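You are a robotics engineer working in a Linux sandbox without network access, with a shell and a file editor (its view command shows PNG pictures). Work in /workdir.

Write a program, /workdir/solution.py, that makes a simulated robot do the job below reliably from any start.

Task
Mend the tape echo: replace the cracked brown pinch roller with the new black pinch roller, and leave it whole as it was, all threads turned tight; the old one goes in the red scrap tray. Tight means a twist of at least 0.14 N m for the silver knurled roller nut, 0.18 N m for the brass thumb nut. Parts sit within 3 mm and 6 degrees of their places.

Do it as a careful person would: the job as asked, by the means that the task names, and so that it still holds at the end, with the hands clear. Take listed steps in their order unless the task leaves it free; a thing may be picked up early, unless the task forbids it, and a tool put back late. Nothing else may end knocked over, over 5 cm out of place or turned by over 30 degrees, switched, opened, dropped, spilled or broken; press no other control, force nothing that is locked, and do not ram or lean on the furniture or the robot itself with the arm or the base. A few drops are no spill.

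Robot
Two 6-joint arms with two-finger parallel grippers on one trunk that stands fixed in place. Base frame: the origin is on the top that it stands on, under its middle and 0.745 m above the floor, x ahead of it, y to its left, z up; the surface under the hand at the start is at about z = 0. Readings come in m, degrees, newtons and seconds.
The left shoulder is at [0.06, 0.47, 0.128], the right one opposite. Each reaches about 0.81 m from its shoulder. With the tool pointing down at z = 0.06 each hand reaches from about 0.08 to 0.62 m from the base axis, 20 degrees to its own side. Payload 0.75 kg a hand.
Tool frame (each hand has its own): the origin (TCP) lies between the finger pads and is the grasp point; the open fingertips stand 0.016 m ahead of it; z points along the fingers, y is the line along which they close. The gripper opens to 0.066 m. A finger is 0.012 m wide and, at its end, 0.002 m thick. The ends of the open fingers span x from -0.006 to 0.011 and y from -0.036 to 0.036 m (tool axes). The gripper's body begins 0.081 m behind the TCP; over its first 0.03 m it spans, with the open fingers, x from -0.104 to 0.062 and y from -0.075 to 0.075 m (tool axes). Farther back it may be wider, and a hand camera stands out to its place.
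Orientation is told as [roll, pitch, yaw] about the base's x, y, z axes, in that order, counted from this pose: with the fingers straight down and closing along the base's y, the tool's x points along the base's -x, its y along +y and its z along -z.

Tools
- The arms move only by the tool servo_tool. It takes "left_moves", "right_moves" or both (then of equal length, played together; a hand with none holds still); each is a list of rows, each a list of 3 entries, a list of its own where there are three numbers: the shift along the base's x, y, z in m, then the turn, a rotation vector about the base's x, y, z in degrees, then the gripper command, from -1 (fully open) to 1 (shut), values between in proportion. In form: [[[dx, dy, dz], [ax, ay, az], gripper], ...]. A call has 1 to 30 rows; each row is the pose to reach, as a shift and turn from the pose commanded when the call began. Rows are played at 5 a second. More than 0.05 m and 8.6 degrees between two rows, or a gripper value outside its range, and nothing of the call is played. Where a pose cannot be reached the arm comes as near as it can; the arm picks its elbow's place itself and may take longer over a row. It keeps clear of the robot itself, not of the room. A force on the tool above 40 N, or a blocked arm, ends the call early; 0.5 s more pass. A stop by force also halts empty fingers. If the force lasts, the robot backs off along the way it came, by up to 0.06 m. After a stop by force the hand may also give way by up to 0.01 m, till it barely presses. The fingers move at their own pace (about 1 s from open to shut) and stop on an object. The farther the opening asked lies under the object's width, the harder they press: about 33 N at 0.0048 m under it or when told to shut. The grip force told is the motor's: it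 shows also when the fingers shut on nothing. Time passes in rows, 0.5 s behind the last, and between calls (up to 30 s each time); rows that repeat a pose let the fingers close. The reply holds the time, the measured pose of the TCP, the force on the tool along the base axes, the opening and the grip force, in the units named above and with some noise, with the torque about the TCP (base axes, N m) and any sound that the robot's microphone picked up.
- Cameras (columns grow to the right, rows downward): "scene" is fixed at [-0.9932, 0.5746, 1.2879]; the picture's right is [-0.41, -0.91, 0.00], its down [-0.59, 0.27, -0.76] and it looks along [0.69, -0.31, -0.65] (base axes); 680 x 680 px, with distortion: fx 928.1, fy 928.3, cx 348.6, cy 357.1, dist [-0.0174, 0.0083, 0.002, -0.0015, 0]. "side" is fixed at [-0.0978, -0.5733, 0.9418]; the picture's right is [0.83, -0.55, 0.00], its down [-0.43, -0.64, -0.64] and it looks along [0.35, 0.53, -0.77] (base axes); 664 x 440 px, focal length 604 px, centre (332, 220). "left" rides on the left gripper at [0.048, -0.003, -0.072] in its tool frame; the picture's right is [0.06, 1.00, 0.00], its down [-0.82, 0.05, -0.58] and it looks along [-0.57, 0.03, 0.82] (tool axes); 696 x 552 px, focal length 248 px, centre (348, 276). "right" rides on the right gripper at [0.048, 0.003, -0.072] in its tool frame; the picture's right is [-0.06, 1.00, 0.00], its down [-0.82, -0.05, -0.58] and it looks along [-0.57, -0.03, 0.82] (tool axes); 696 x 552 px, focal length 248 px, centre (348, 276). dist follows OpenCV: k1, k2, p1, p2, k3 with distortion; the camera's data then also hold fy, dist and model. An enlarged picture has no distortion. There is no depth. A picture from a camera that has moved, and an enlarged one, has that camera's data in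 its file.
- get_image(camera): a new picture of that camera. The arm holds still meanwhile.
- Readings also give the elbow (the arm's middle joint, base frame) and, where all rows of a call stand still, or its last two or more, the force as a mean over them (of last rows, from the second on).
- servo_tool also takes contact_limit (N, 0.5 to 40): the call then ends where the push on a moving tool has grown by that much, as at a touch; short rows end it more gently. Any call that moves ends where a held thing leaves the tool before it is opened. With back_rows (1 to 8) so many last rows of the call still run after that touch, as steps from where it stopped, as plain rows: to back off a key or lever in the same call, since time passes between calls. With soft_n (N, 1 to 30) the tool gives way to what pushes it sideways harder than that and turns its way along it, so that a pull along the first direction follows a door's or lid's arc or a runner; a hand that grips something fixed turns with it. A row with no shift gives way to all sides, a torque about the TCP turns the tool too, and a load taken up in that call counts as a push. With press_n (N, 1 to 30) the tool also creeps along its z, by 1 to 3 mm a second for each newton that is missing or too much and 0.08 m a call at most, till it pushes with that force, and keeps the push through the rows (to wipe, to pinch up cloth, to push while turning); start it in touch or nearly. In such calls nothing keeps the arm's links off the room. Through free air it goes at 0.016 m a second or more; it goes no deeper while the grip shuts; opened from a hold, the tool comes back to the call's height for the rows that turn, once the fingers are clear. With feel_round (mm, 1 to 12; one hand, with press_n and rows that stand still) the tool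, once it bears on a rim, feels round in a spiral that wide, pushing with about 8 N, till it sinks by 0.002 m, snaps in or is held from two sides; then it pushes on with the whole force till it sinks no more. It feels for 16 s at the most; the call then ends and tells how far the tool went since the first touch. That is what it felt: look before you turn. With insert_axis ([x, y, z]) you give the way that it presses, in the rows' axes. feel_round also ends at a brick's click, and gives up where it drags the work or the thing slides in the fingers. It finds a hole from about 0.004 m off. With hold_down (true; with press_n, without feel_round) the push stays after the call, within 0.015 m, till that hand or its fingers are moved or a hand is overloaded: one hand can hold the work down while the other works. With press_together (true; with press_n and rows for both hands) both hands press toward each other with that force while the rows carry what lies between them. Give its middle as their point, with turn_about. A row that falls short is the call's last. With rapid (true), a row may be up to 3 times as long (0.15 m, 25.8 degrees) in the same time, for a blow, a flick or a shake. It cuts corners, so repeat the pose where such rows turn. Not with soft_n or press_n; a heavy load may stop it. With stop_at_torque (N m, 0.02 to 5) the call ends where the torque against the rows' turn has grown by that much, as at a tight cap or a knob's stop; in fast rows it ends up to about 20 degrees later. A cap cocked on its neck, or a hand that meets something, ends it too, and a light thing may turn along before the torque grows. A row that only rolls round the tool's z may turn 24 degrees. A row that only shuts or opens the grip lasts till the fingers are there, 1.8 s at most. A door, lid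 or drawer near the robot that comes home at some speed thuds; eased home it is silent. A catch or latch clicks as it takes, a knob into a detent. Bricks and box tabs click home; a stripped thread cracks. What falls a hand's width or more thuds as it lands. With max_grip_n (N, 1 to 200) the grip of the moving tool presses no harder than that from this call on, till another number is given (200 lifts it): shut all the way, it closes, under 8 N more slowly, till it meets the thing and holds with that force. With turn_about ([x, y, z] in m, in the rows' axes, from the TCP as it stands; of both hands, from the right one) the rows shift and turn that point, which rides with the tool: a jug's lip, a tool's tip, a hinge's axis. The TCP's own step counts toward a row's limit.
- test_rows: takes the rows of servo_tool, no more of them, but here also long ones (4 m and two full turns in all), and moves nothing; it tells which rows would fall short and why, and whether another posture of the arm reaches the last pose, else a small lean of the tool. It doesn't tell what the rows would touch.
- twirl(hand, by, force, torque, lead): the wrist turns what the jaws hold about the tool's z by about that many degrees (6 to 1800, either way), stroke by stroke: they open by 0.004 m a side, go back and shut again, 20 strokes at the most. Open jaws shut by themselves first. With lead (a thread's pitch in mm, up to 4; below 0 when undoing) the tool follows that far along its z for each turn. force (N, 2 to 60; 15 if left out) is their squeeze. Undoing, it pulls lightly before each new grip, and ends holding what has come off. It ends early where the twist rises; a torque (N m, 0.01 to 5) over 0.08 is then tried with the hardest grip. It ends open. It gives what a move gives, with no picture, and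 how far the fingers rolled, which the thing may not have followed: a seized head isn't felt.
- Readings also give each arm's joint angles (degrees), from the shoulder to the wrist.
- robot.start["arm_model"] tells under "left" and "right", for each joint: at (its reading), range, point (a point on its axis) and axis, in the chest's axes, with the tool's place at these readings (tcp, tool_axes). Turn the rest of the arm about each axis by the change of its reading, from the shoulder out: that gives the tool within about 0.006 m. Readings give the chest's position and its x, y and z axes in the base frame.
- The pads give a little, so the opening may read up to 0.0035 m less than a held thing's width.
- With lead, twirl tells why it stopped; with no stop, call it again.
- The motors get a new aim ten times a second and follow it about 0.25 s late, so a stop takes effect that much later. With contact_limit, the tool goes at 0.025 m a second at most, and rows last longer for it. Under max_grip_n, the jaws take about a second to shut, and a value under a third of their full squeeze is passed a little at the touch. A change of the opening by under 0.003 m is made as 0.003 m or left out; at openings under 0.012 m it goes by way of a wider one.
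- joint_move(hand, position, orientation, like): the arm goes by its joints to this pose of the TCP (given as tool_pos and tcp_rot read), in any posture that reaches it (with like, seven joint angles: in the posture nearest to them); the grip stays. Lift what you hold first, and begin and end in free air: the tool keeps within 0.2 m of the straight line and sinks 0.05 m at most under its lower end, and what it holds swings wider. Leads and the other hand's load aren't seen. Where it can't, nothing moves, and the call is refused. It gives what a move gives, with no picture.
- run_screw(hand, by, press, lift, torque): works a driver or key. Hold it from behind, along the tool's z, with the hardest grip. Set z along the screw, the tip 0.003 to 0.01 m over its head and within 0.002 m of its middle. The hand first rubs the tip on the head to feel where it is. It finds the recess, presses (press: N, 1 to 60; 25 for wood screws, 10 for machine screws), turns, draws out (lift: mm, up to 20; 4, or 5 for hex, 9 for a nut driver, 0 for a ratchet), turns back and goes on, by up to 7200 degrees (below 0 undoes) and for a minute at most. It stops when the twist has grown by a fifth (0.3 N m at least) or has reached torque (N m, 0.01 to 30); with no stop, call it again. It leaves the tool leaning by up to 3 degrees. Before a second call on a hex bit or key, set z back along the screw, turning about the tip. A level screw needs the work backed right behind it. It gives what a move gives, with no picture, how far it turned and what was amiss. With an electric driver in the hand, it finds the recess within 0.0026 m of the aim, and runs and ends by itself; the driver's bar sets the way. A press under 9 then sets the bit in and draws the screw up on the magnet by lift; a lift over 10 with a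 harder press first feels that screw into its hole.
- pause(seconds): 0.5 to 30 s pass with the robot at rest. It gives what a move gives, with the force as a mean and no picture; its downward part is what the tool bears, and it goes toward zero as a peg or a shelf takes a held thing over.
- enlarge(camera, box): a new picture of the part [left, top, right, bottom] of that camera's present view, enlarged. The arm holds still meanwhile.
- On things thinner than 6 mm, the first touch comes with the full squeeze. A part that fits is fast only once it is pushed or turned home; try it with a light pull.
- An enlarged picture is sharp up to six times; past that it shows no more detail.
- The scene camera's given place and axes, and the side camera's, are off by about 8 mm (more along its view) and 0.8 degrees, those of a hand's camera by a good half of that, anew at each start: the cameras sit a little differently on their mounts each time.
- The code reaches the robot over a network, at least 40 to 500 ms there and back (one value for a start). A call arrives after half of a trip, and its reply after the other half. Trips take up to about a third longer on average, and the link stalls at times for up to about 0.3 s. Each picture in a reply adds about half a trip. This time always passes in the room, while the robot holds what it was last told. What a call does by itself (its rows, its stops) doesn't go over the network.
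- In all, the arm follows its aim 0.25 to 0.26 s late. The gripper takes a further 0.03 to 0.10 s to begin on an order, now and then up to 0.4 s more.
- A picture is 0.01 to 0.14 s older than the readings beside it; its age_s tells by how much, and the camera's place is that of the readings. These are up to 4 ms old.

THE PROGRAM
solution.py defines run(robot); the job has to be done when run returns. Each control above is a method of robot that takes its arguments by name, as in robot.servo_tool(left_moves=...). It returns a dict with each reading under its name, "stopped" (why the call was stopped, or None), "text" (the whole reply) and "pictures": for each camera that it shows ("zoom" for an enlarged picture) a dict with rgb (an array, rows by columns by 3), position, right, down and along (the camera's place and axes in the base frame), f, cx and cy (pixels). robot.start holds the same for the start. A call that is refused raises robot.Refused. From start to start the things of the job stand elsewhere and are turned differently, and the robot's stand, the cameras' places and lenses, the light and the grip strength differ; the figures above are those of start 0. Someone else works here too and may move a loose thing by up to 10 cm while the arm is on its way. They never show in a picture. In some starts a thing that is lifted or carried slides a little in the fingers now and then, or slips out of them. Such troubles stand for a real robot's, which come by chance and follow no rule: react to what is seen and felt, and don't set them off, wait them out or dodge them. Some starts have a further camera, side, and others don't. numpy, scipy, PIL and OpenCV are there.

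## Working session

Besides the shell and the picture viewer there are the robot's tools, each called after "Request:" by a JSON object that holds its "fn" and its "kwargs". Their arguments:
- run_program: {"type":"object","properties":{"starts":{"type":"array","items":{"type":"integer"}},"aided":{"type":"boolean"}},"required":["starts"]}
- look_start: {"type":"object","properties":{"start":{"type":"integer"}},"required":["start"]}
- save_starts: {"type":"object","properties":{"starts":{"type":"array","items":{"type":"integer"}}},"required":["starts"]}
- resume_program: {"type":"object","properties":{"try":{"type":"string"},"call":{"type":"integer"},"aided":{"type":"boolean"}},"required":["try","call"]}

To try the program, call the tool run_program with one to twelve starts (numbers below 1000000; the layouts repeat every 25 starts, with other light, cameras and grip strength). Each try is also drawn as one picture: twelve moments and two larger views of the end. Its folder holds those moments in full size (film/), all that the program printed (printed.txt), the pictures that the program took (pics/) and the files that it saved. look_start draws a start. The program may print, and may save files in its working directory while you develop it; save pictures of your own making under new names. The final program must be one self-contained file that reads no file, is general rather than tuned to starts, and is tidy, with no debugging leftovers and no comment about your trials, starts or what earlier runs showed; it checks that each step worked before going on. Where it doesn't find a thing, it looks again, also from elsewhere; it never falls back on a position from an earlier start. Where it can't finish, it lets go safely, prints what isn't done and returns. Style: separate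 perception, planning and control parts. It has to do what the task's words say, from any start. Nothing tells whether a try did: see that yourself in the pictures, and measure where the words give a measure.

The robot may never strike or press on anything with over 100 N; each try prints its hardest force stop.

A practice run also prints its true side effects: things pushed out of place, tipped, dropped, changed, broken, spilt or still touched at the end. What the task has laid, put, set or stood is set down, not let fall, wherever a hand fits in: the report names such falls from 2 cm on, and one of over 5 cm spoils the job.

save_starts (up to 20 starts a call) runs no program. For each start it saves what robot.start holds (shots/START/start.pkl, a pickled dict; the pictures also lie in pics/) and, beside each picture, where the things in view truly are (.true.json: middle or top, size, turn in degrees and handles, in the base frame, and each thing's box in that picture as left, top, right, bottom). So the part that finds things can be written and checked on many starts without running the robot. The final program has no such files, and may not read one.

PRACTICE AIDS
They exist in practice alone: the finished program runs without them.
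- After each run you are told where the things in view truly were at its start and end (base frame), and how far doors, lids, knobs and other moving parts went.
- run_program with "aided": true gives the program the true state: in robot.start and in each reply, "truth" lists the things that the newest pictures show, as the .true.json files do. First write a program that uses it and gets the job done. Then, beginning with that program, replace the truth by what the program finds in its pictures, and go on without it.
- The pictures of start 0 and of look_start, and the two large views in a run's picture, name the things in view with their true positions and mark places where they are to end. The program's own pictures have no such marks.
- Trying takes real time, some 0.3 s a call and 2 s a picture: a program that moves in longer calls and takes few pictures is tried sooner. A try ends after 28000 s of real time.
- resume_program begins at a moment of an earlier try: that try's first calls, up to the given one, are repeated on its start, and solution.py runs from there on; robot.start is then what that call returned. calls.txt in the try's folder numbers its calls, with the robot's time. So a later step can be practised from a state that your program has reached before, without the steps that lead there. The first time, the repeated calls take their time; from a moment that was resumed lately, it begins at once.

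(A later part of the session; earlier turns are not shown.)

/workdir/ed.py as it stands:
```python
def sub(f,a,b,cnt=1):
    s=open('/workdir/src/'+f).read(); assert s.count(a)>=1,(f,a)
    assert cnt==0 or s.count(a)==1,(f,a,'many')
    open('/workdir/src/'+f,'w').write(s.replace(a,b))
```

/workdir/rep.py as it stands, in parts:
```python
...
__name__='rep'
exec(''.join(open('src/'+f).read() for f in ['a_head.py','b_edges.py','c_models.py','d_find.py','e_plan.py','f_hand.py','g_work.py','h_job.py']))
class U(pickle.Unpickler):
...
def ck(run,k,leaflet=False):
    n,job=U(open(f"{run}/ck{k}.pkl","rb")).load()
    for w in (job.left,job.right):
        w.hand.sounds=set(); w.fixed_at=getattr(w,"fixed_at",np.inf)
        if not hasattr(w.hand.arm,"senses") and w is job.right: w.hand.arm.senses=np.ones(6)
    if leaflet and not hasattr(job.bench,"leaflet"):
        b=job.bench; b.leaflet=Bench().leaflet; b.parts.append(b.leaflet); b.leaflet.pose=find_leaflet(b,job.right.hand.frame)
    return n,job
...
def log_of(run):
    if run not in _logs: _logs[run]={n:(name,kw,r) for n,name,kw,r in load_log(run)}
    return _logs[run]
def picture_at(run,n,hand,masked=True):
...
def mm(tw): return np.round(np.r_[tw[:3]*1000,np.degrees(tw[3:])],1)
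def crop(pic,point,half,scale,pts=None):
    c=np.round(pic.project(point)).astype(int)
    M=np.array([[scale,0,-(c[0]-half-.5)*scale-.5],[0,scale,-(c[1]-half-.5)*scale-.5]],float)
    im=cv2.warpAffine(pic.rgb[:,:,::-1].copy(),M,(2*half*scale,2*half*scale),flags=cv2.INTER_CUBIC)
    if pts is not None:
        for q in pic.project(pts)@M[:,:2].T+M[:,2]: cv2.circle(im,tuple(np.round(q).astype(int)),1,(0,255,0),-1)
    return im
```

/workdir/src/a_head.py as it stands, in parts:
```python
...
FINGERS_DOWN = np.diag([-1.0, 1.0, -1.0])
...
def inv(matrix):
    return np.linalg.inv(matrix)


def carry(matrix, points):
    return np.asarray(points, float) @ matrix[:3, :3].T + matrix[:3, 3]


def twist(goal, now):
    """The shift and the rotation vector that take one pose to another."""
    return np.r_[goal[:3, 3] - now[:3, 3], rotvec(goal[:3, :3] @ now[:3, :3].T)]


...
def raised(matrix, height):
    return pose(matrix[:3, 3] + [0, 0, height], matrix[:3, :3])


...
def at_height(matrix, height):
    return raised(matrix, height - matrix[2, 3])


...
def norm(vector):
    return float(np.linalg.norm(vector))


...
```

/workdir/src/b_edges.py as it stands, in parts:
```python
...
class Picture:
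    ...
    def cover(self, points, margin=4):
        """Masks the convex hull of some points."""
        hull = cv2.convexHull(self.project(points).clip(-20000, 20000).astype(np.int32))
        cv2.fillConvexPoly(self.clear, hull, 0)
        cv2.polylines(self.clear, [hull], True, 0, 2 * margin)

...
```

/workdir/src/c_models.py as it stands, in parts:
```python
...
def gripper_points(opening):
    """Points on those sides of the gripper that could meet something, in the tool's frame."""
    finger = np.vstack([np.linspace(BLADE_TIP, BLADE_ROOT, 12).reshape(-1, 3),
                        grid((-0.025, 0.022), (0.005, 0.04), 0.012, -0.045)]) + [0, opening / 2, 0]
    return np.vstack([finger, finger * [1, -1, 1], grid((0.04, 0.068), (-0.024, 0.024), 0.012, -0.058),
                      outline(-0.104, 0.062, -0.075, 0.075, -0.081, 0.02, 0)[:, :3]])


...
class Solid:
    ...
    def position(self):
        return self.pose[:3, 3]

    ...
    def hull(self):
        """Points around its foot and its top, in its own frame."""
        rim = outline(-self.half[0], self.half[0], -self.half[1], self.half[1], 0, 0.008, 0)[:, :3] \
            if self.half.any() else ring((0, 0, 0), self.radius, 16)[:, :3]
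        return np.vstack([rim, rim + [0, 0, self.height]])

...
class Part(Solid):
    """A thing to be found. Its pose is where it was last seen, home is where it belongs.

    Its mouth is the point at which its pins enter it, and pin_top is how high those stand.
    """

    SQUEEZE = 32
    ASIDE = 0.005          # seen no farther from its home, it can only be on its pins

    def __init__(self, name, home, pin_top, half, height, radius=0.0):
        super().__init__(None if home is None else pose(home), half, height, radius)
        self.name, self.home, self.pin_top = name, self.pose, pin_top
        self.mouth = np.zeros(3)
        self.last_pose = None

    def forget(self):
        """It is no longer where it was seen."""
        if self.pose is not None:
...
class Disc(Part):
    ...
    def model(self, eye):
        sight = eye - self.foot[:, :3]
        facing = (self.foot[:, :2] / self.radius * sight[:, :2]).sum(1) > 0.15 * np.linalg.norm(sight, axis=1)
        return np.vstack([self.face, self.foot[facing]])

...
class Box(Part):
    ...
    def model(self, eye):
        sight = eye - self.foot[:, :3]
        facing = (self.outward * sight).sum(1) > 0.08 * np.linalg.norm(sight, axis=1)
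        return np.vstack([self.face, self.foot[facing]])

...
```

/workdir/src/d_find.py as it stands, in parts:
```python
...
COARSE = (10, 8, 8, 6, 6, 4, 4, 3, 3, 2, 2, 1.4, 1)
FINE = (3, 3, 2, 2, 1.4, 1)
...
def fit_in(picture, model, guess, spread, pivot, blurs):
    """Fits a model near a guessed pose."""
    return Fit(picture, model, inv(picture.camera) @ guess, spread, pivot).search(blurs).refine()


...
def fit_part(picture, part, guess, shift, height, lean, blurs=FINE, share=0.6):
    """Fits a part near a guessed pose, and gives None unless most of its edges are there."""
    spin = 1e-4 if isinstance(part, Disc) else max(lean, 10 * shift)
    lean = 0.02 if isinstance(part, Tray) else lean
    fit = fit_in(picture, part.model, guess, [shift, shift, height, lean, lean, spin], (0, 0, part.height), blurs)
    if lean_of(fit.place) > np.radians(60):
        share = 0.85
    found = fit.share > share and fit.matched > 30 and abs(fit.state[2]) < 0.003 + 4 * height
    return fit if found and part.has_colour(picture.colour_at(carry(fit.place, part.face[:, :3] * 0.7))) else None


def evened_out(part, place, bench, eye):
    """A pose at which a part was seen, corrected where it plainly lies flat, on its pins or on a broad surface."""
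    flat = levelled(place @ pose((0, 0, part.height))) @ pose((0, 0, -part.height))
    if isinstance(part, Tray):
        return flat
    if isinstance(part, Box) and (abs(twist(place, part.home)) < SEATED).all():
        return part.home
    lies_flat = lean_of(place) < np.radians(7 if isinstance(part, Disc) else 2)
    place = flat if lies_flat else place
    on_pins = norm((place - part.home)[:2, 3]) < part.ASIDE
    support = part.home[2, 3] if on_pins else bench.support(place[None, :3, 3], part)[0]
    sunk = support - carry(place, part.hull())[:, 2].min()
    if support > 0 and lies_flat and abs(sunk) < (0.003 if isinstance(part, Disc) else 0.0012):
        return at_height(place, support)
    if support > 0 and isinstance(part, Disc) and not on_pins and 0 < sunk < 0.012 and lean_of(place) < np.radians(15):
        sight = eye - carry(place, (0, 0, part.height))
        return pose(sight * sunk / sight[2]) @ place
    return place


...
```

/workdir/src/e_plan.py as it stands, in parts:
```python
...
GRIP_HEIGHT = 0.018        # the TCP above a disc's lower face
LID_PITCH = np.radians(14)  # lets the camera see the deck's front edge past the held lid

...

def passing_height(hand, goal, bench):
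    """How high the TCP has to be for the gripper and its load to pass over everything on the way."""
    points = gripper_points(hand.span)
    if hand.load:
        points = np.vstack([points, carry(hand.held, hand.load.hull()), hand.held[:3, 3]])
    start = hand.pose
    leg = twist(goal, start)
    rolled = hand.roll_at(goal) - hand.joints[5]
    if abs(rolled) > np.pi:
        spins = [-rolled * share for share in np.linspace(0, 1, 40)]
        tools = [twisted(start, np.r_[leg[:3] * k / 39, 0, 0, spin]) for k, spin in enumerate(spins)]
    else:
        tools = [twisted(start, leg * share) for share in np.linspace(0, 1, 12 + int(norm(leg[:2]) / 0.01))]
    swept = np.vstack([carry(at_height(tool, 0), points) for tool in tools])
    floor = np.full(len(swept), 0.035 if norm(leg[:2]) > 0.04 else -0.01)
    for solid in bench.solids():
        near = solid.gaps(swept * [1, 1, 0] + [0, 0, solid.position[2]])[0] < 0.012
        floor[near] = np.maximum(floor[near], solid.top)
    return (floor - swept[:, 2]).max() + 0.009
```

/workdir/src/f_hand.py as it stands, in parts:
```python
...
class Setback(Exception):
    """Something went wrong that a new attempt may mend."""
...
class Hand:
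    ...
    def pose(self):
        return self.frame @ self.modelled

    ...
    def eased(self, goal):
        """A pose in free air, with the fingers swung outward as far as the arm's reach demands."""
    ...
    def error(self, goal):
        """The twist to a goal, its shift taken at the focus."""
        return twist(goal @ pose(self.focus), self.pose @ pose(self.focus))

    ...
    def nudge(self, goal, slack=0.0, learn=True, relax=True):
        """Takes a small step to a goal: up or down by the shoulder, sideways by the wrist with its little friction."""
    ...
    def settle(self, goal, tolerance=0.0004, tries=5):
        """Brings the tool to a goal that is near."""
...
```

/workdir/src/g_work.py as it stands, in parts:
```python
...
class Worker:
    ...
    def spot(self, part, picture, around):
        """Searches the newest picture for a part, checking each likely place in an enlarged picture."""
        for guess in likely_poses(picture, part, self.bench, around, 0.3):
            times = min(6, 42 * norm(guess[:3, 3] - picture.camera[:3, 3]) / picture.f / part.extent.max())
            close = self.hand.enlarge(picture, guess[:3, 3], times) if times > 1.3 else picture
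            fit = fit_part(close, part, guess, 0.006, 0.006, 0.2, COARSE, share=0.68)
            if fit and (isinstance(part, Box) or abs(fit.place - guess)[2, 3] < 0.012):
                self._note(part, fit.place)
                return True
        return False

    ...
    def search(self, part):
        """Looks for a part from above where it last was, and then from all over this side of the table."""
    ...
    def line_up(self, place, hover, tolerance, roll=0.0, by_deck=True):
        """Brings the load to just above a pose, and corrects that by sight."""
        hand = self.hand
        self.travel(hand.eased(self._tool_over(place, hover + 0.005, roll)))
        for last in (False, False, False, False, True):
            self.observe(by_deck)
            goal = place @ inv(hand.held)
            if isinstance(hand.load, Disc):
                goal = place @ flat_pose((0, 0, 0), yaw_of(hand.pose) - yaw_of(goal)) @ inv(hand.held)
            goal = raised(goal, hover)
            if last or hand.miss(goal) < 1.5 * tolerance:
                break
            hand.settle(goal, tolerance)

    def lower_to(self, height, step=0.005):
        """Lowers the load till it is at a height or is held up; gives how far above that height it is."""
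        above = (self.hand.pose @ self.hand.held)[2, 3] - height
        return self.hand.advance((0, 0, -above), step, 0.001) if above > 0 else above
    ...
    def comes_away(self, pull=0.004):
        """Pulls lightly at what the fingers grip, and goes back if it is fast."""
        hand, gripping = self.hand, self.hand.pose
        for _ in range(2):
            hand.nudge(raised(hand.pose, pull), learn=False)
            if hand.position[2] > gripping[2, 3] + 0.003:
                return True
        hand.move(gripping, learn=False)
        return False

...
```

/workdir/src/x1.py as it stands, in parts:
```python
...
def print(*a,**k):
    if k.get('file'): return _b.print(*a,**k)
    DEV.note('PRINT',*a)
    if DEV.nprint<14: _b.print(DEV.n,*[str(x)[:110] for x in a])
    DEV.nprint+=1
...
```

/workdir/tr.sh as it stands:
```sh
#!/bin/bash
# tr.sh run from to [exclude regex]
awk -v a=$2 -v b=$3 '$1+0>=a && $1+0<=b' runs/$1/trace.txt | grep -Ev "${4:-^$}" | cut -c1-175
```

```bash
cd /workdir; for r in runs/03[04]_*; do echo "${r:5} $(grep -E 'fit_in scrap|_note scrap' $r/trace.txt | sed -E 's/^([0-9]+) [0-9]+s +(fit_in|_note) scrap tray/\1/; s/ d[0-9.]+$//; s/ y-?[0-9]+ l0.0//' | tr '\n' ';' | cut -c1-330)"; done
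```

```text
030_start26 41 [-5.0 -1.1 -4.2 0.1 -0.1 4.9] m99 s0.97;41 (-12.1 296.7 -0.2);387 [-2.4 -0.3 0.4 0.6 0.1 0.1] m66 s0.97;387 (-14.5 296.2 0.2);
030_start27 45 [0.9 -1.6 -2.7 -2.0 -0.6 -1.4] m98 s0.96;45 (139.5 197.8 1.3);338 [1.1 -4.3 -2.0 0.3 0.3 -0.4] m62 s0.94;338 (137.5 193.8 -0.7);
030_start28 50 [-2.3 -2.5 1.2 -1.7 -3.1 -2.3] m93 s0.91;50 (-189.3 285.7 5.2);359 [0.7 -1.4 -0.8 0.4 -0.0 -0.5] m61 s0.94;359 (-187.9 285.0 4.4);
030_start29 41 [-3.8 -6.5 -2.5 -0.7 -0.4 -1.5] m96 s0.94;41 (113.3 286.5 1.5);354 [0.1 -1.1 -0.1 0.4 0.1 -0.1] m64 s0.96;354 (113.0 285.5 1.4);
030_start30 41 [0.9 2.7 -1.0 -1.0 0.4 3.7] m98 s0.96;41 (-32.9 240.4 3.0);363 [-4.3 1.1 -3.3 0.6 0.2 0.1] m66 s0.92;363 (-36.3 243.2 -0.3);
030_start31 41 [-3.2 1.5 -3.9 -0.3 0.3 -4.4] m95 s0.93;41 (134.1 301.4 0.1);352 [3.6 2.4 2.8 0.4 0.3 0.3] m64 s0.91;352 (138.5 301.4 2.9);
030_start34 41 [-1.5 3.0 -5.8 0.2 2.2 -3.0] m123 s0.93;41 (5.6 315.2 -1.8);352 [4.1 -0.9 2.8 0.6 -0.1 0.1] m65 s0.93;352 (8.5 312.2 1.0);
030_start35 51 [-1.5 -5.3 -2.9 -4.0 0.4 5.2] m101 s0.80;51 (-214.6 248.8 1.1);364 [0.2 -0.8 -2.5 0.2 0.1 -0.1] m66 s0.93;364 (-214.3 248.0 -1.4);
030_start37 41 [-0.9 0.8 -4.9 0.3 0.1 -3.4] m97 s0.95;41 (-20.8 278.4 -0.9);344 [-1.3 0.7 -0.1 0.6 0.1 0.1] m64 s0.90;344 (-22.3 278.2 -1.0);
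030_start39 41 [4.2 1.6 -2.3 -0.4 0.6 -3.6] m96 s0.94;41 (22.3 326.3 1.7);356 [1.0 -2.2 -0.7 0.4 -0.2 0.4] m62 s0.91;356 (21.9 323.9 1.0);
030_start41 45 [0.4 -3.6 -0.0 0.8 -1.1 -0.0] m92 s0.90;45 (-141.4 284.3 4.0);334 [-2.1 -7.9 -3.4 0.4 0.1 -0.4] m61 s0.94;334 (-137.9 276.9 0.6);
030_start43 37 [0.2 0.7 -7.3 -2.4 -0.7 -4.4] m98 s0.77;37 (125.5 267.9 -3.3);339 [-3.1 -2.4 5.4 0.0 0.8 -0.1] m62 s0.91;339 (121.6 268.3 2.0);
034_start50 41 [-4.2 8.6 -2.8 1.7 -0.9 -3.9] m115 s0.91;41 (-115.4 321.4 1.2);373 [0.9 -1.2 -2.4 0.3 0.5 0.4] m65 s0.94;373 (-114.1 320.7 -1.2);
034_start53 44 [0.7 -0.7 0.5 -0.5 -0.6 -2.6] m94 s0.92;44 (-195.3 279.7 4.5);346 [3.8 -0.5 -0.5 -0.1 0.0 -0.1] m62 s0.93;346 (-191.9 281.7 3.9);
034_start56 41 [0.5 -6.7 -7.5 -0.1 0.0 -4.4] m97 s0.95;41 (149.2 299.8 -3.5);337 [-2.0 -1.1 1.6 0.6 0.2 0.0] m64 s0.93;337 (146.9 300.0 -2.0);
034_start57 46 [-3.4 -7.5 -3.9 -0.7 0.1 1.2] m92 s0.94;46 (172.1 248.1 0.1);345 [-0.0 0.8 1.3 0.5 0.1 -0.1] m63 s0.95;345 (172.2 248.8 1.5);
034_start58 41 [-1.9 -2.1 -4.5 -0.2 -0.4 -2.3] m93 s0.91;41 (97.1 265.8 -0.5);350 [0.3 -1.5 1.1 0.6 0.0 -0.1] m63 s0.93;350 (97.1 264.3 0.6);
034_start60 53 [2.1 -9.3 -4.8 -0.6 0.1 -4.9] m99 s0.78;53 (-211.9 247.1 -0.8);367 [-2.4 0.2 1.1 0.3 -0.2 -0.0] m66 s0.92;367 (-214.3 247.1 0.3);
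034_start61 41 [-0.2 -0.7 1.5 -1.2 -0.1 0.2] m86 s0.93;41 (82.7 297.9 5.5);351 [1.2 -1.7 -3.9 0.8 0.1 -0.2] m70 s0.96;351 (83.2 295.9 1.6);
034_start63 41 [-1.0 -3.5 -8.5 0.5 1.3 -0.5] m102 s0.78;41 (-99.7 248.2 -4.5);404 [-2.7 -1.5 -11.0 0.1 -0.1 1.3] m64 s0.96;404 (-100.3 245.2 -15.5);414 [-1.7 1.3 -4.3 -0.2 -0.0 -0.2] m60 s0.92;414 (-102.4 244.7 -19.8);446 [-0.5 -4.2 0.2 -0.2 -0.0 -0.2] m57 s0.93;446 (-99.5 241.7 -19.5);454 [-0.6 -2.3 0.1 -0.1 -0.0 -0.2] m59 s0.94;454 (-98.1
034_start65 41 [-1.0 2.0 -4.9 0.2 -0.3 -3.7] m96 s0.94;41 (44.3 270.2 -0.9);345 [0.9 -1.6 2.7 0.9 -0.3 0.2] m67 s0.93;345 (44.8 268.4 1.7);
034_start67 41 [1.1 -2.0 -0.7 -0.8 -0.2 3.6] m99 s0.97;41 (66.0 329.3 3.3);337 [1.4 5.4 -1.2 0.6 0.1 0.3] m65 s0.92;337 (69.6 333.5 2.1);
034_start68 37 [-0.1 -9.6 -11.6 -0.4 -0.2 -4.4] m120 s0.94;37 (129.1 263.3 -7.6);342 [-6.5 -2.4 10.5 -0.7 1.4 -0.1] m59 s0.94;342 (122.8 266.1 2.9);
034_start69 41 [5.0 1.5 -5.0 0.5 0.1 -4.9] m96 s0.94;41 (-25.5 290.4 -1.0);344 [-1.0 -0.5 1.2 1.9 -0.7 0.2] m62 s0.89;344 (-26.6 290.4 0.2);
```

```bash
cd /workdir && ./tr.sh 034_start63 398 430 "nudge" | head -50; cat > t85.py <<'E'
from rep import *
run='runs/034_start63'
n,job=ck(run,9)
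h=job.left.hand; t=job.bench.tray
print(mm(twist(t.pose,np.eye(4))), np.degrees(h.offsets), mm(twist(h.mount,h.told_mount)))
ims=[]
for k in (404,):
    pic=picture_at(run,k,h)
    for hs in (0.004,0.0005):
        f=fit_in(pic,t.model,at_height(t.pose,0),[.003,.003,hs,.02,.02,.03],(0,0,.03),FINE)
        print(k,mm(f.state),f.matched,f.share)
        e=t.model(inv(f.pose)[:3,3])
        ims.append(crop(pic,carry(f.place,(0,0,.02)),110,3,carry(f.place,e[:,:3])))
cv2.imwrite('v.png',np.hstack(ims))
E
python3 t85.py
```

```text
400 828s   settle 3 [-0.1 0.0 -1.1 -0.1 -0.3 -0.1]
401 830s  grip l (-30.4 116.2 91.3 y-59 l0.2) F[0, 0, 0] Mz0.00 w29.7 g22
403 834s  travel 2 (-99.7 248.2 125.5 y-51 l0.0) miss 2.1
404 834s  fit_in old roller [-0.6 -1.0 -0.0 0.3 -0.2 0.0] m78 s0.93 d0.1
404 834s  see_load held (-0.6 0.2 21.3 y-0 l0.0)
404 834s  fit_in scrap tray [-2.7 -1.5 -11.0 0.1 -0.1 1.3] m64 s0.96 d0.5
404 834s  _note scrap tray (-100.3 245.2 -15.5 y51 l0.0)
404 834s  >put (-100.3 245.2 -11.5 y51 l0.0)
405 837s   travel 1 (-100.8 245.6 29.8 y-54 l0.0) miss 0.9
406 837s   fit_in old roller [-0.0 -0.0 -0.0 -0.2 0.2 -0.0] m69 s0.82 d0.1
406 837s   fit_in old roller [0.0 -0.0 -0.1 -0.2 0.1 -0.0] m69 s0.82 d0.3
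406 837s   fit_in old roller [0.0 -0.0 -0.1 -0.2 0.1 0.0] m69 s0.82 d0.3
406 837s   see_load held (-0.6 0.2 21.3 y-0 l0.0)
407 839s   settle 1 [-0.4 0.2 -3.1 0.3 0.1 -0.1]
408 839s   fit_in old roller [0.0 -0.0 -0.0 -0.0 0.4 0.0] m66 s0.79 d0.1
408 839s   fit_in old roller [0.1 0.0 -0.1 -0.1 0.3 0.0] m66 s0.79 d0.4
408 839s   fit_in old roller [0.1 0.0 -0.1 -0.1 0.3 -0.0] m66 s0.79 d0.4
408 839s   see_load held (-0.6 0.1 21.3 y-0 l0.0)
408 839s   line_up 4 load (-99.9 244.9 3.6 y-54 l0.3)
410 844s   advance 2 of 23.1 left 22.8 l (-99.1 243.8 24.6 y-54 l1.1) F[-2, 1, 6] Mz0.06 w29.7 g22
410 844s   lower_to -19.5: load (-98.4 243.0 3.3 y-54 l1.1)
410 844s  PRINT Setback: something is in the way of the old roller
413 848s  travel 2 (-100.3 245.2 114.5 y-51 l0.0) miss 1.1
414 848s  fit_in old roller [0.1 0.0 -0.0 -0.2 1.4 0.0] m77 s0.92 d0.1
414 848s  see_load held (-0.7 0.2 21.3 y-0 l0.0)
414 848s  fit_in scrap tray [-1.7 1.3 -4.3 -0.2 -0.0 -0.2] m60 s0.92 d0.5
414 848s  _note scrap tray (-102.4 244.7 -19.8 y51 l0.0)
414 848s  >put (-102.4 244.7 -15.8 y51 l0.0)
415 851s   travel 1 (-103.0 245.2 25.6 y-54 l0.0) miss 0.4
416 851s   fit_in old roller [-0.1 0.0 0.0 -0.1 1.1 -0.0] m64 s0.76 d0.1
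416 851s   fit_in old roller [-0.1 0.0 0.1 -0.1 1.4 0.0] m64 s0.76 d0.4
416 851s   fit_in old roller [-0.1 0.0 0.2 -0.2 1.5 0.0] m64 s0.76 d0.4
416 851s   see_load held (-0.7 0.2 21.3 y-0 l0.0)
421 860s   settle 5 [-1.8 1.9 -7.1 0.8 0.6 -0.0]
422 860s   fit_in old roller [0.1 0.0 -0.0 -0.1 1.1 0.0] m66 s0.79 d0.1
422 860s   fit_in old roller [0.1 -0.0 -0.0 -0.1 1.1 0.0] m66 s0.79 d0.4
422 860s   fit_in old roller [0.1 0.0 0.0 -0.1 1.3 -0.0] m67 s0.80 d0.4
422 860s   see_load held (-0.7 0.2 21.3 y-0 l0.0)
427 869s   settle 5 [-2.1 2.2 -7.1 0.8 0.7 -0.0]
428 869s   fit_in old roller [0.0 0.0 -0.0 -0.2 1.0 0.0] m64 s0.76 d0.1
428 869s   fit_in old roller [0.1 0.0 -0.0 -0.1 1.0 -0.0] m65 s0.77 d0.4
428 869s   fit_in old roller [0.0 0.0 -0.0 -0.1 1.1 0.0] m66 s0.79 d0.4
428 869s   see_load held (-0.8 0.2 21.3 y-0 l0.0)
[-99.7 248.2  -4.5   0.    0.   49.5] [ 0.0821 -0.014   0.014   0.2189  0.5996  3.0643] [-3.6  2.6  5.9  0.  -0.  -0.2]
404 [ 0.7 -1.7  4.4  0.7  0.1  0. ] 67 0.8481012658227848
404 [ 1.5 -1.3  0.2  0.6 -0.   0.1] 68 0.8607594936708861
```

View /workdir/v.png

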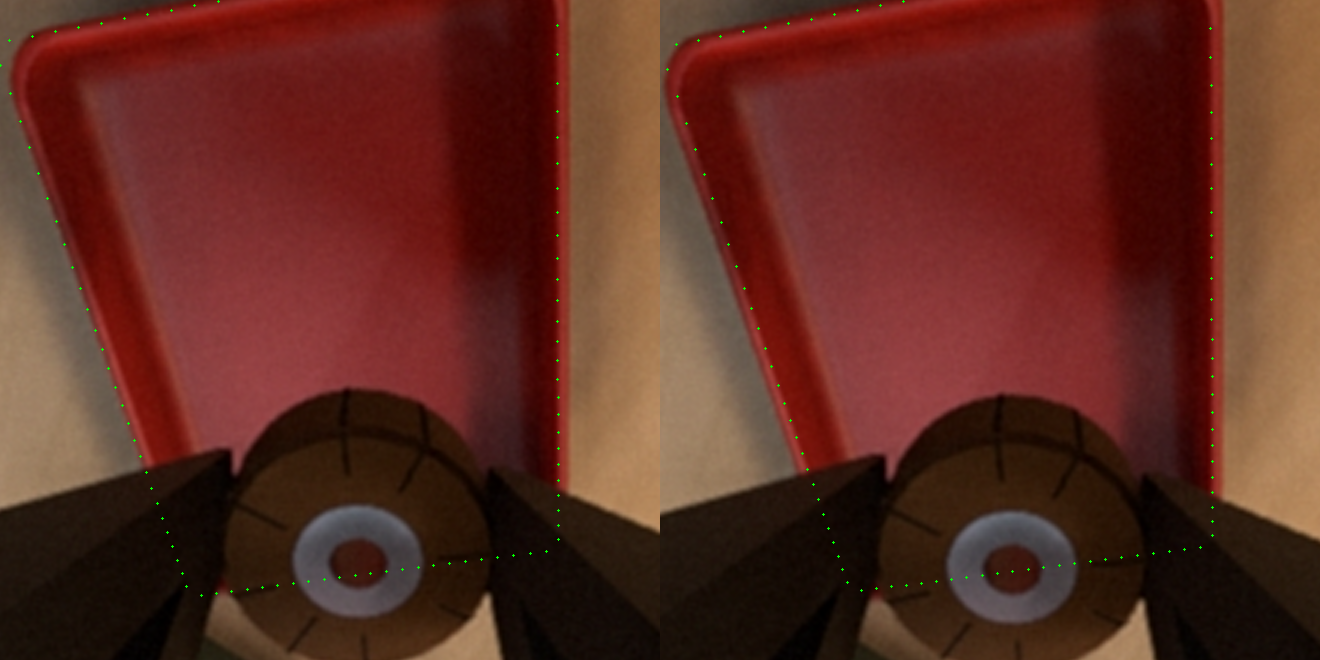

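```bash
cd /workdir && cat > t86.py <<'E'
from rep import *
import glob,re
for run in sorted(glob.glob('runs/03[04]_*')):
    ks=[int(l.split()[0]) for l in open(run+'/trace.txt') if '_note scrap' in l][:2]
    out=[]
    for k,c in zip(ks,(3,9)):
        n,job=ck(run,c if c==3 else 3); h=job.left.hand; t=job.bench.tray
        L=log_of(run)
        if 'left' not in L[k][2]['pictures']: out.append('other'); continue
        pic=picture_at(run,k,h)
        if c==9:
            pic.cover(carry(h.pose@pose((0,0,.018),FINGERS_DOWN),job.bench.old_roller.hull()))
        for hs in (0.001,0.002):
            f=fit_in(pic,t.model,at_height(t.pose,0),[.006,.006,hs,.02,.02,.1],(0,0,.03),COARSE)
            out.append('z%.1f s%.2f'%(f.state[2]*1e3,f.share))
    print(run[5:],out)
E
python3 t86.py
```

```text
030_start26 ['z-0.2 s0.96', 'z-0.3 s0.96', 'z1.4 s0.99', 'z1.6 s0.99']
030_start27 ['z0.6 s0.95', 'z1.0 s0.97', 'z0.9 s0.94', 'z1.6 s0.94']
030_start28 ['z0.0 s0.74', 'z3.5 s0.91', 'z-0.4 s0.97', 'z-0.5 s0.97']
030_start29 ['z0.8 s0.95', 'z1.2 s0.95', 'z1.5 s0.96', 'z1.8 s0.96']
030_start30 ['z1.8 s0.91', 'z2.5 s0.95', 'z2.2 s0.92', 'z2.3 s0.92']
030_start31 ['z0.0 s0.93', 'z0.1 s0.93', 'z0.1 s0.91', 'z0.1 s0.91']
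030_start34 ['z-1.3 s0.92', 'z-1.7 s0.93', 'z0.8 s0.94', 'z0.8 s0.93']
030_start35 ['z0.5 s0.83', 'z0.6 s0.84', 'z0.0 s0.93', 'z-0.0 s0.93']
030_start37 ['z-0.6 s0.95', 'z-0.8 s0.95', 'z0.5 s0.90', 'z0.6 s0.92']
030_start39 ['z0.9 s0.94', 'z1.4 s0.94', 'z2.2 s0.91', 'z2.4 s0.91']
030_start41 ['z1.9 s0.86', 'z3.4 s0.89', 'z5.1 s0.95', 'z6.3 s0.92']
030_start43 ['z-1.5 s0.76', 'z-2.9 s0.78', 'z0.8 s0.93', 'z-0.4 s0.93']
034_start50 ['z0.6 s0.93', 'z-0.8 s0.93', 'z0.2 s0.96', 'z0.2 s0.94']
034_start53 ['z2.4 s0.91', 'z3.9 s0.91', 'z1.3 s0.96', 'z1.5 s0.95']
034_start56 ['z-2.2 s0.94', 'z-3.2 s0.94', 'z-1.0 s0.94', 'z-1.0 s0.94']
034_start57 ['z0.0 s0.95', 'z0.1 s0.94', 'z1.5 s0.95', 'z1.7 s0.95']
034_start58 ['z-0.4 s0.91', 'z-0.5 s0.91', 'z0.6 s0.97', 'z0.8 s0.97']
034_start60 ['z-0.5 s0.93', 'z-0.9 s0.92', 'z-0.8 s0.92', 'z-0.9 s0.92']
034_start61 ['z2.0 s0.96', 'z3.5 s0.91', 'z1.0 s0.96', 'z1.0 s0.96']
034_start63 ['z-0.3 s0.77', 'z5.8 s0.72', 'z0.3 s0.97', 'z0.3 s0.97']
034_start65 ['z-0.7 s0.94', 'z-0.8 s0.95', 'z1.2 s0.92', 'z1.2 s0.94']
034_start67 ['z1.6 s0.96', 'z2.6 s0.97', 'z0.3 s0.92', 'z0.3 s0.92']
034_start68 ['z-2.3 s0.93', 'z-3.4 s0.92', 'z0.5 s0.95', 'z0.5 s0.95']
034_start69 ['z-0.7 s0.94', 'z-0.9 s0.94', 'z0.4 s0.81', 'z1.3 s0.89']
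```

```bash
cd /workdir && ./tr.sh 034_start63 86 112 | head -70; ./tr.sh 030_start37 688 700 | head -40
```

```text
86 200s   roll q6 -164.5 lead -0.4 r (0.4 76.0 148.3 y-122 l0.2) F[1, 2, -3] Mz-0.05 w26.0 g19
86 200s   stroke 0.915 False
87 204s   roll q6 164.2 lead 0.8 r (-0.3 75.8 148.4 y-91 l0.3) F[2, 2, 0] Mz0.00 w35.0 g0
88 204s   fit_in left brass thumb nut [0.1 0.3 0.0 -0.5 1.4 -0.0] m75 s0.91 d0.2
88 204s   _adopt_landmark [-0.2 0.2 0.0]
89 206s   grip r (0.2 75.4 148.4 y-92 l0.2) F[0, -2, 0] Mz0.04 w26.7 g18
90 210s   roll q6 -164.4 lead -0.6 r (0.6 75.6 149.2 y-122 l0.2) F[0, 2, -1] Mz-0.01 w26.0 g20
90 210s   stroke 0.915 False
91 214s   roll q6 164.1 lead 0.9 r (0.2 74.7 149.4 y-91 l0.4) F[2, 2, 1] Mz0.01 w35.0 g0
92 214s   fit_in left brass thumb nut [0.4 -0.5 -0.3 -0.6 1.4 -0.0] m74 s0.90 d0.2
92 214s   _adopt_landmark [0.1 -0.6 -0.3]
93 216s   nudge [-0.2 0.4 -0.3 0.2 -0.2 0.7] r (0.3 75.7 149.7 y-92 l0.2) F[1, 2, 0] Mz-0.01 w35.0 g0
93 216s   settle 1 [-0.2 0.4 -0.3 0.2 -0.2 0.7]
94 218s   grip r (0.2 76.2 149.9 y-92 l0.2) F[1, 1, 0] Mz0.02 w26.5 g18
95 222s   roll q6 -164.2 lead -0.8 r (0.1 76.5 150.8 y-123 l0.2) F[-1, -2, -3] Mz0.03 w26.5 g19
95 222s   stroke 0.914 False
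96 223s   nudge [0.0 0.2 4.0 0.0 0.1 -0.7] r (0.1 76.2 151.5 y-122 l0.2) F[3, 2, -1] Mz-0.03 w26.5 g19
97 225s   nudge [0.3 -0.3 3.2 -0.2 0.0 -0.0] r (-0.2 76.5 153.0 y-122 l0.1) F[0, 0, -2] Mz0.01 w26.5 g19
98 226s   comes_away False r (-0.3 76.0 152.3 y-123 l0.2) F[-2, -3, -3] Mz0.01 w26.5 g19
99 230s   roll q6 164.2 lead 0.8 r (-0.1 76.8 153.2 y-91 l0.3) F[0, 1, 1] Mz0.02 w34.5 g0
100 230s   fit_in left brass thumb nut [0.1 0.1 -0.1 -0.9 1.3 0.0] m78 s0.95 d0.2
100 230s   _adopt_landmark [-0.1 -0.0 -0.1]
101 232s   nudge [0.2 0.5 0.1 0.7 -0.4 0.8] r (-0.1 75.7 149.3 y-92 l0.8) F[0, 0, 0] Mz0.01 w34.5 g0
101 232s   settle 1 [0.2 0.5 0.1 0.7 -0.4 0.8]
102 234s   grip r (0.3 76.3 149.3 y-92 l0.5) F[1, 2, 3] Mz0.03 w26.0 g19
103 236s   <servo_tool> STOP stopped in row 9 (right hand): the held thing left the tool; the commanded pose is now the measured one 
103 236s  PRINT Setback: stopped in row 9 (right hand): the held thing left the tool; the commanded pose is now the measured one
104 238s  grip r (-11.7 71.3 150.8 y59 l2.8) F[0, 0, 0] Mz-0.04 w14.0 g0
105 240s  >unscrew left brass thumb nut
105 240s   >reach_for left brass thumb nut
108 248s    travel 3 (0.0 76.0 199.4 y-80 l0.0) miss 1.5
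109 248s    fit_in deck [4.2 9.0 0.3 -0.0 -0.0 -1.0] m236 s0.99 d0.2
109 248s    fit_in left brass thumb nut [0.1 0.6 0.1 -0.3 0.3 0.0] m72 s0.94 d0.4
109 248s    _note left brass thumb nut (0.1 76.6 131.5 y0 l0.0)
110 251s    settle 1 [-0.0 -0.0 -1.4 -0.6 -0.2 0.2]
111 251s    fit_in deck [0.1 -0.2 0.1 0.0 0.0 0.0] m221 s0.98 d0.2
111 251s    fit_in left brass thumb nut [-0.0 -0.4 -0.5 0.4 0.9 0.0] m76 s0.94 d0.3
111 251s    _note left brass thumb nut (0.1 76.3 131.0 y-0 l0.0)
112 253s    nudge [0.1 -0.5 -1.6 -0.3 -0.1 -0.0] r (0.0 76.7 164.6 y-80 l0.3) F[2, 3, 2] Mz0.02 w40.0 g0
688 1239s   roll q6 163.9 lead 1.1 r (2.4 -77.6 146.4 y-88 l0.4) F[0, -2, 2] Mz0.03 w25.9 g18
688 1239s   stroke 0.911 False
689 1244s   roll q6 -164.4 lead -0.6 r (0.6 -75.8 146.6 y-119 l0.5) F[1, 3, 2] Mz0.02 w34.9 g0
690 1244s   fit_in deck [-0.9 0.6 1.8 -0.0 -0.8 -0.2] m96 s0.75 d0.4
691 1245s   grip r (4.8 -77.3 144.7 y-119 l0.8) F[2, -1, 3] Mz-0.07 w26.1 g17
692 1253s   roll q6 164.4 lead 0.5 r (3.1 -78.2 143.6 y-88 l1.0) F[0, -4, 0] Mz0.02 w25.9 g19
692 1253s   stroke 0.915 False
693 1257s   roll q6 -164.1 lead -0.9 r (1.4 -76.7 144.2 y-120 l1.3) F[1, 1, 2] Mz-0.02 w34.9 g0
694 1257s   fit_in deck [-0.1 -0.1 0.3 0.0 -0.0 0.2] m100 s0.79 d0.4
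695 1259s   settle 1 [-0.3 -0.1 0.0 0.0 -0.0 -0.0]
696 1260s   grip r (4.9 -76.3 143.7 y-120 l0.5) F[2, -2, -1] Mz0.01 w26.0 g19
697 1267s   <servo_tool> STOP stopped in row 22 (right hand): the torque grew by the amount asked; the commanded pose is now the measured one 
697 1267s   roll q6 75.9 lead 0.0 r (-7.5 -79.0 143.6 y2 l1.5) F[-10, -5, 1] Mz-0.05 w20.7 g8
697 1267s   stroke 0.663 True
697 1267s   >tighten right brass thumb nut
698 1268s    <servo_tool> STOP stopped in row 1 (right hand): the held thing left the tool; the commanded pose is now the measured one 
698 1268s  PRINT Setback: stopped in row 1 (right hand): the held thing left the tool; the commanded pose is now the measured one
699 1270s  grip r (-12.6 -79.5 143.5 y3 l2.2) F[0, 2, 2] Mz-0.02 w14.0 g0
700 1272s  >reach_for right brass thumb nut
```

```bash
cd /workdir && for r in runs/03[04]_*; do echo "${r:5} $(awk '/>unscrew/{t=0;on=1;printf " | "} /=====/{on=0} on&&/ stroke /{t+=$4} on&&/comes_away/{printf "%.2f%s ",t,substr($4,1,1)}' $r/trace.txt)"; done
```

```text
030_start26  | 7.28F 8.19T  | 7.26T  | 7.28T 
030_start27  | 7.26T  | 7.26T  | 7.25T 
030_start28  | 7.26T  | 7.25T  | 7.27T 
030_start29  | 7.26T  | 7.26T  | 7.28T 
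030_start30  | 7.28T  | 7.28T  | 7.27T 
030_start31  | 7.27T  | 7.27T  | 7.27T 
030_start34  | 7.26F 8.17T  | 7.28T  | 7.26T 
030_start35  | 7.26T  | 7.27T  | 7.27T 
030_start37  | 7.26T  | 7.25T  | 7.25T 
030_start39  | 7.28T  | 7.29T  | 7.28T 
030_start41  | 7.26F 8.17T  | 7.28T  | 7.26T 
030_start43  | 7.26F 8.18T  | 7.27T  | 7.29T 
034_start50  | 7.25F 8.16F 9.07T  | 7.26T  | 7.26T 
034_start53  | 7.25T  | 7.26T  | 7.27T 
034_start56  | 7.27T  | 7.27T  | 7.26T 
034_start57  | 7.27T  | 7.27T  | 7.27T 
034_start58  | 7.28T  | 7.29T  | 7.28T 
034_start60  | 7.26T  | 7.27T  | 7.26T 
034_start61  | 7.26T  | 7.26T  | 7.28T 
034_start63  | 7.28F  | 0.89F 1.80T  | 7.28T  | 7.27T 
034_start65  | 7.27F 8.18T  | 7.26T  | 7.28T 
034_start67  | 7.27T  | 7.29T  | 7.28T 
034_start68  | 7.27T  | 7.27T  | 7.29T 
034_start69  | 7.27T  | 7.28T  | 7.28T 
```

```bash
cd /workdir && cat > t87.py <<'E'
import re,glob
for f in sorted(glob.glob('runs/03[04]_*/trace.txt')):
    ls=open(f).read().split('\n'); out=[]; ctx=''
    for i,l in enumerate(ls):
        if '>unscrew' in l: ctx='U'
        if '>start_thread' in l: ctx='S'
        if 'comes_away' in l:
            j=i-1
            while ' nudge' in ls[j]: j-=1
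            k=j
            while not re.search(r'[rl] \(\S+ \S+ (\S+) y',ls[k]): k-=1
            z=[float(re.search(r'[rl] \(\S+ \S+ (\S+) y',x).group(1)) for x in [ls[k]]+ls[j+1:i]]
            F=[re.search(r'F\[\S+ \S+ (\S+)\]',x).group(1) for x in ls[j+1:i]]
            out.append(ctx+l.split()[3][0]+' '+','.join('%.1f'%(b-a) for a,b in zip(z,z[1:]))+'/'+F[-1])
    print(f.split('/')[1][9:],' | '.join(out))
E
python3 t87.py
```

```text
26 UF 1.8,0.5/-2 | UT 2.5,5.4/0 | UT 2.4,4.6/0 | UT 2.2,2.8/0 | SF -0.1,-0.1/2 | SF -0.2,0.1/0 | SF -0.1,0.0/0
27 UT 2.1,1.7/0 | UT 5.5/0 | UT 2.3,4.6/0 | SF 0.2,0.0/0 | SF 0.1,0.1/-1 | SF 0.1,0.1/-2
28 UT 4.0/0 | UT 4.0/0 | UT 4.7/2 | SF 0.0,0.0/1 | SF -0.1,0.1/-12
29 UT 3.3/0 | UT 3.6/-2 | UT 5.2/0 | SF 0.2,-0.1/-4 | SF 0.2,0.0/-6 | SF 0.1,0.0/-2
30 UT 4.1/1 | UT 2.4,3.2/0 | UT 3.5/0 | SF -0.1,0.0/-8 | SF 0.0,0.0/1 | SF -0.1,-0.1/-3
31 UT 3.1/0 | UT 3.6/1 | UT 2.9,3.7/0 | SF 0.1,0.0/-1 | SF 0.0,0.0/-6 | SF 0.0,0.0/-3
34 UF 0.6,0.7/0 | UT 3.2/1 | UT 2.6,2.3/-1 | UT 4.3/-1 | SF 0.0,0.0/-2 | SF 0.0,0.0/-4 | SF 0.0,0.1/-4
35 UT 2.7,4.4/-1 | UT 3.7/-3 | UT 1.5,3.6/0 | SF 0.0,0.0/-4
37 UT 5.5/-2 | UT 2.7,2.2/0 | UT 3.0/0 | SF 0.0,0.0/0 | SF 0.0,0.0/1 | SF 0.0,0.0/-5
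39 UT 4.4/0 | UT 4.8/-1 | UT 3.1/-1 | SF -0.2,0.1/-4 | SF -0.1,0.0/-4 | SF -0.1,0.0/-6
41 UF 0.3,0.5/0 | UT 3.9/-2 | UT 4.6/1 | UT 3.1/-2 | SF 0.0,0.0/-7 | SF 0.0,0.0/-1 | SF 0.0,0.0/-7
43 UF 0.9,0.5/0 | UT 1.4,3.1/-1 | UT 3.9/-1 | UT 3.0,2.4/0
50 UF 0.2,0.3/0 | UF 2.1,0.8/-1 | UT 6.6/0 | UT 2.1,3.0/1 | UT 5.3/-2 | SF 0.1,0.0/0 | SF 0.0,0.0/-2 | SF 0.1,0.0/0
53 UT 5.6/0 | UT 4.2/-1 | UT 4.5/0 | SF 0.1,0.0/-5 | SF 0.0,0.0/-4 | SF 0.0,0.0/2
56 UT 3.8/0 | UT 4.6/0 | UT 5.1/0 | SF 0.1,0.0/0 | SF 0.0,0.0/-6 | SF 0.0,0.0/-6
57 UT 2.7,0.8/1 | UT 5.1/-1 | UT 3.4/1 | SF 0.1,0.0/-1 | SF 0.1,0.1/-2 | SF 0.1,0.0/-6
58 UT 5.8/-1 | UT 5.1/-2 | UT 4.5/0 | SF 0.1,0.0/-4 | SF 0.1,-0.1/0 | SF 0.1,0.0/1
60 UT 2.3,3.6/-1 | UT 4.9/-1 | UT 3.1/0 | SF 0.0,0.0/-12 | SF -0.1,0.0/-1 | SF -0.1,0.0/-2
61 UT 4.1/0 | UT 2.0,3.7/0 | UT 4.6/0 | SF 0.0,0.0/0 | SF 0.0,0.0/-5 | SF -0.1,0.1/-5
63 UF 0.7,1.5/-2 | UF 0.7,0.4/-2 | UT 4.1/1 | UT 3.1/2 | UT 4.8/-1
65 UF 1.3,0.3/0 | UT 2.0,6.9/-2 | UT 4.1/-1 | UT 4.6/0 | SF 0.1,0.0/-2 | SF 0.0,0.0/-5 | SF 0.0,0.0/1
67 UT 5.5/-1 | UT 4.3/-1 | UT 4.5/-2 | SF 0.0,0.1/-3 | SF 0.1,0.0/-1 | SF 0.1,0.0/-3
68 UT 2.9,3.6/0 | UT 4.4/-1 | UT 2.8,4.5/0 | SF -0.1,0.0/-8
69 UT 4.9/1 | UT 3.1/0 | UT 1.8,3.2/-1 | SF 0.1,0.0/-7 | SF 0.0,0.1/-3 | SF 0.0,0.0/1
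```

```bash
cd /workdir && cat > t88.py <<'E'
import re,glob,numpy as np
rows=[]
for f in sorted(glob.glob('runs/03[04]_*/trace.txt')):
    step=''
    for l in open(f):
        if '=====' in l: step=l.split('=====')[1].split()[0]
        m=re.search(r'settle (\d+) \[(.*)\]',l)
        if m:
            e=np.array([float(x) for x in m.group(2).split()])
            rows.append((np.linalg.norm(e[:3]),f.split('/')[1][9:],l.split()[0],step,m.group(1),e))
rows.sort(key=lambda r:-r[0])
print(len(rows))
for r in rows[:30]: print('%.1f'%r[0],*r[1:])
E
python3 t88.py
```

```text
1931
11.6 43 426 10 5 [ 6.1  0.9 -9.8 -0.1 -1.1 -0.2]
11.6 43 432 10 5 [  5.7   1.2 -10.   -0.1  -1.   -0.3]
11.6 43 416 10 5 [ 6.9  1.1 -9.2  0.2 -1.1  0. ]
11.3 43 410 10 5 [ 5.9  1.  -9.6  0.2 -0.9  0. ]
10.9 43 394 10 5 [ 8.8  0.2 -6.5 -1.  -1.3 -0.5]
10.7 68 746 14 5 [-6.7  0.4 -8.3 -0.9  1.7  0.7]
10.5 43 400 10 5 [ 8.2  0.6 -6.5 -0.9 -1.2 -0.5]
10.2 68 752 14 5 [-6.2  0.5 -8.1 -0.9  1.6  0.6]
9.4 30 863 16 3 [-0.4 -1.4 -9.3 -0.7 -1.  -1. ]
9.4 30 856 16 3 [ 1.8 -2.4 -8.9 -0.9 -0.9 -0.9]
9.3 28 949 16 5 [-4.8 -0.7 -7.9 -1.   0.6  0.2]
9.2 28 943 16 5 [-4.7 -1.  -7.9 -1.2  0.7  0.3]
9.1 28 955 16 5 [-5.1 -1.  -7.5 -1.2  0.7  0.3]
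7.8 63 439 9 5 [-2.2  2.3 -7.1  0.8  0.7  0. ]
7.8 63 433 9 5 [-2.1  2.3 -7.1  0.8  0.7  0. ]
7.7 63 427 9 5 [-2.1  2.2 -7.1  0.8  0.7 -0. ]
7.6 63 421 9 5 [-1.8  1.9 -7.1  0.8  0.6 -0. ]
7.3 43 370 10 5 [ 4.3 -0.5 -5.9 -0.  -0.8 -0.1]
7.2 43 376 10 5 [ 3.5  0.1 -6.3 -0.1 -0.7 -0. ]
6.7 63 544 9 5 [-1.3  2.6 -6.   0.8  0.5 -0. ]
6.6 63 538 9 5 [-1.2  2.6 -6.   0.7  0.4  0. ]
6.6 63 532 9 5 [-0.8  2.3 -6.1  0.6  0.4 -0.2]
6.5 63 550 9 5 [-1.3  2.5 -5.9  0.7  0.6 -0. ]
6.2 63 506 9 5 [-2.   2.3 -5.4  0.7  0.6  0. ]
6.2 63 500 9 5 [-1.9  2.1 -5.5  0.6  0.6  0.1]
6.1 63 487 9 5 [-1.6  2.2 -5.5  0.7  0.6  0. ]
6.1 63 512 9 5 [-1.9  2.2 -5.4  0.7  0.6  0. ]
6.1 63 578 9 5 [-1.6  1.8 -5.6  0.6  0.6 -0.1]
6.1 63 475 9 5 [-1.3  2.  -5.6  0.6  0.4  0. ]
6.1 63 481 9 5 [-1.6  2.  -5.5  0.6  0.5 -0. ]
```

```bash
cd /workdir && sed -i 's/^for r in rows\[:30\].*/for r in [r for r in rows if r[1] not in ("43","68","63","28","30")][:12]: print("%.1f"%r[0],*r[1:])/' t88.py && python3 t88.py && cat > e35.py <<'E'
from ed import sub
sub('e_plan.py','LID_PITCH = np.radians(14)  # lets','LID_PITCH = np.radians(20)  # lets')
sub('e_plan.py','''def passing_height(hand, goal, bench):
    """How high the TCP has to be for the gripper and its load to pass over everything on the way."""
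    points = gripper_points(hand.span)
    if hand.load:
        points = np.vstack([points, carry(hand.held, hand.load.hull()), hand.held[:3, 3]])
    start = hand.pose
    leg = twist(goal, start)
''','''def clear_height(hand, start, goal, bench):
    """How high the TCP has to be for the gripper and its load to pass over everything between two poses.

    On a long way a load gets more room, since it may slide in the fingers.
    """
    points = gripper_points(hand.span)
    if hand.load:
        points = np.vstack([points, carry(hand.held, hand.load.hull()), hand.held[:3, 3]])
    leg = twist(goal, start)
    is_long = norm(leg[:2]) > 0.04
''')
sub('e_plan.py','''    floor = np.full(len(swept), 0.035 if norm(leg[:2]) > 0.04 else -0.01)''','''    floor = np.full(len(swept), 0.035 if is_long else -0.01)''')
sub('e_plan.py','''    return (floor - swept[:, 2]).max() + 0.009
''','''    return (floor - swept[:, 2]).max() + (0.022 if is_long and hand.load else 0.009)


def passing_height(hand, goal, bench):
    """The height at which to go to a goal, allowing for the lean that the arm's reach demands up there."""
    height = clear_height(hand, hand.pose, goal, bench)
    ends = [hand.eased(at_height(end, max(height, end[2, 3]))) for end in (hand.pose, goal)]
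    return max(height, clear_height(hand, *ends, bench))
''')
sub('d_find.py','''    lean = 0.02 if isinstance(part, Tray) else lean
''','''    if isinstance(part, Tray):
        guess, height, lean = at_height(guess, 0), 0.0015, 0.02
''')
sub('d_find.py','''    if isinstance(part, Tray):
        return flat
''','''    if isinstance(part, Tray):
        return at_height(flat, 0)
''')
sub('g_work.py','''        """Pulls lightly at what the fingers grip, and goes back if it is fast."""
        hand, gripping = self.hand, self.hand.pose
        for _ in range(2):
            hand.nudge(raised(hand.pose, pull), learn=False)
            if hand.position[2] > gripping[2, 3] + 0.003:
                return True
''','''        """Pulls lightly at what the fingers grip, for as long as it yields, and goes back if it is fast."""
        hand, gripping = self.hand, self.hand.pose
        for more in (0, 0.001, 0.002, 0.003):
            before = hand.position[2]
            hand.nudge(raised(hand.pose, pull + more), learn=False)
            if hand.position[2] > gripping[2, 3] + 0.003:
                return True
            if more and hand.position[2] < before + 0.00025:
                break
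''')
sub('g_work.py','''            hand.settle(goal, tolerance)

    def lower_to''','''            hand.settle(goal, tolerance)
            if norm(hand.error(goal)[:3]) > 0.006:
                raise Setback(f"the {hand.load.name} is held up on its way")

    def lower_to''')
sub('g_work.py','''            fit = fit_part(close, part, guess, 0.006, 0.006, 0.2, COARSE, share=0.68)''','''            fit = fit_part(close, part, guess, 0.006, 0.006, 0.2, COARSE, part.TELLING_SHARE)''')
sub('c_models.py','''    SQUEEZE = 32
    ASIDE = 0.005          # seen no farther from its home, it can only be on its pins
''','''    SQUEEZE = 32
    ASIDE = 0.005          # seen no farther from its home, it can only be on its pins
    TELLING_SHARE = 0.68   # so many of its edges tell it from other things
''')
E
python3 e35.py; grep -h "fit_in \(lid\|head cover\)" runs/03[04]_*/trace.txt | awk '{print $(NF-1)}' | sort | uniq -c | awk '{printf "%s:%s ",$2,$1}'
```

```text
1931
3.6 57 381 10 1 [-0.5 -0.1 -3.6 -0.2  0.3  0.1]
3.5 50 321 8 1 [ 0.4 -0.1  3.5  0.3 -0.1 -0.1]
3.4 57 784 16 3 [-0.9 -1.4 -3.  -0.4  0.5 -0.1]
3.2 58 334 9 5 [ 0.9  2.5 -1.8  0.6 -0.1 -0. ]
2.9 39 344 9 3 [-0.4 -0.   2.9 -0.  -0.3  0.2]
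2.8 31 341 9 3 [ 0.4 -0.3  2.8 -0.1 -0.4 -0.1]
2.7 26 391 9 2 [ 0.   0.   2.7  0.3  0.2 -0. ]
2.6 67 333 9 3 [ 0.4 -0.2 -2.6 -0.   0.7  0.2]
2.6 34 250 7 3 [-0.3  0.2  2.6  0.3 -0.4  0.1]
2.5 37 768 16 5 [ 0.  -0.  -2.5 -0.2 -0.2  0. ]
2.4 69 800 16 3 [-0.1 -0.9 -2.2 -0.3 -0.4  0.1]
2.3 65 322 9 2 [-0.4 -0.7  2.2 -0.2 -0.1 -0.1]
s0.13:1 s0.17:1 s0.25:3 s0.27:1 s0.28:1 s0.29:2 s0.37:1 s0.39:1 s0.41:2 s0.42:2 s0.43:2 s0.44:2 s0.45:2 s0.47:3 s0.48:3 s0.49:3 s0.50:2 s0.51:1 s0.52:2 s0.53:2 s0.54:1 s0.55:3 s0.57:1 s0.61:1 s0.63:1 s0.64:1 s0.65:2 s0.66:1 s0.67:1 s0.68:2 s0.69:1 s0.70:2 s0.71:2 s0.72:1 s0.73:2 s0.74:1 s0.75:2 s0.77:1 s0.78:1 s0.80:5 s0.82:4 s0.83:5 s0.84:2 s0.85:11 s0.86:6 s0.87:12 s0.88:7 s0.89:6 s0.90:17 s0.91:16 s0.92:38 s0.93:26 s0.94:27 s0.95:63 s0.96:29 s0.97:60 s0.98:53 s0.99:35 s1.00:194 
```

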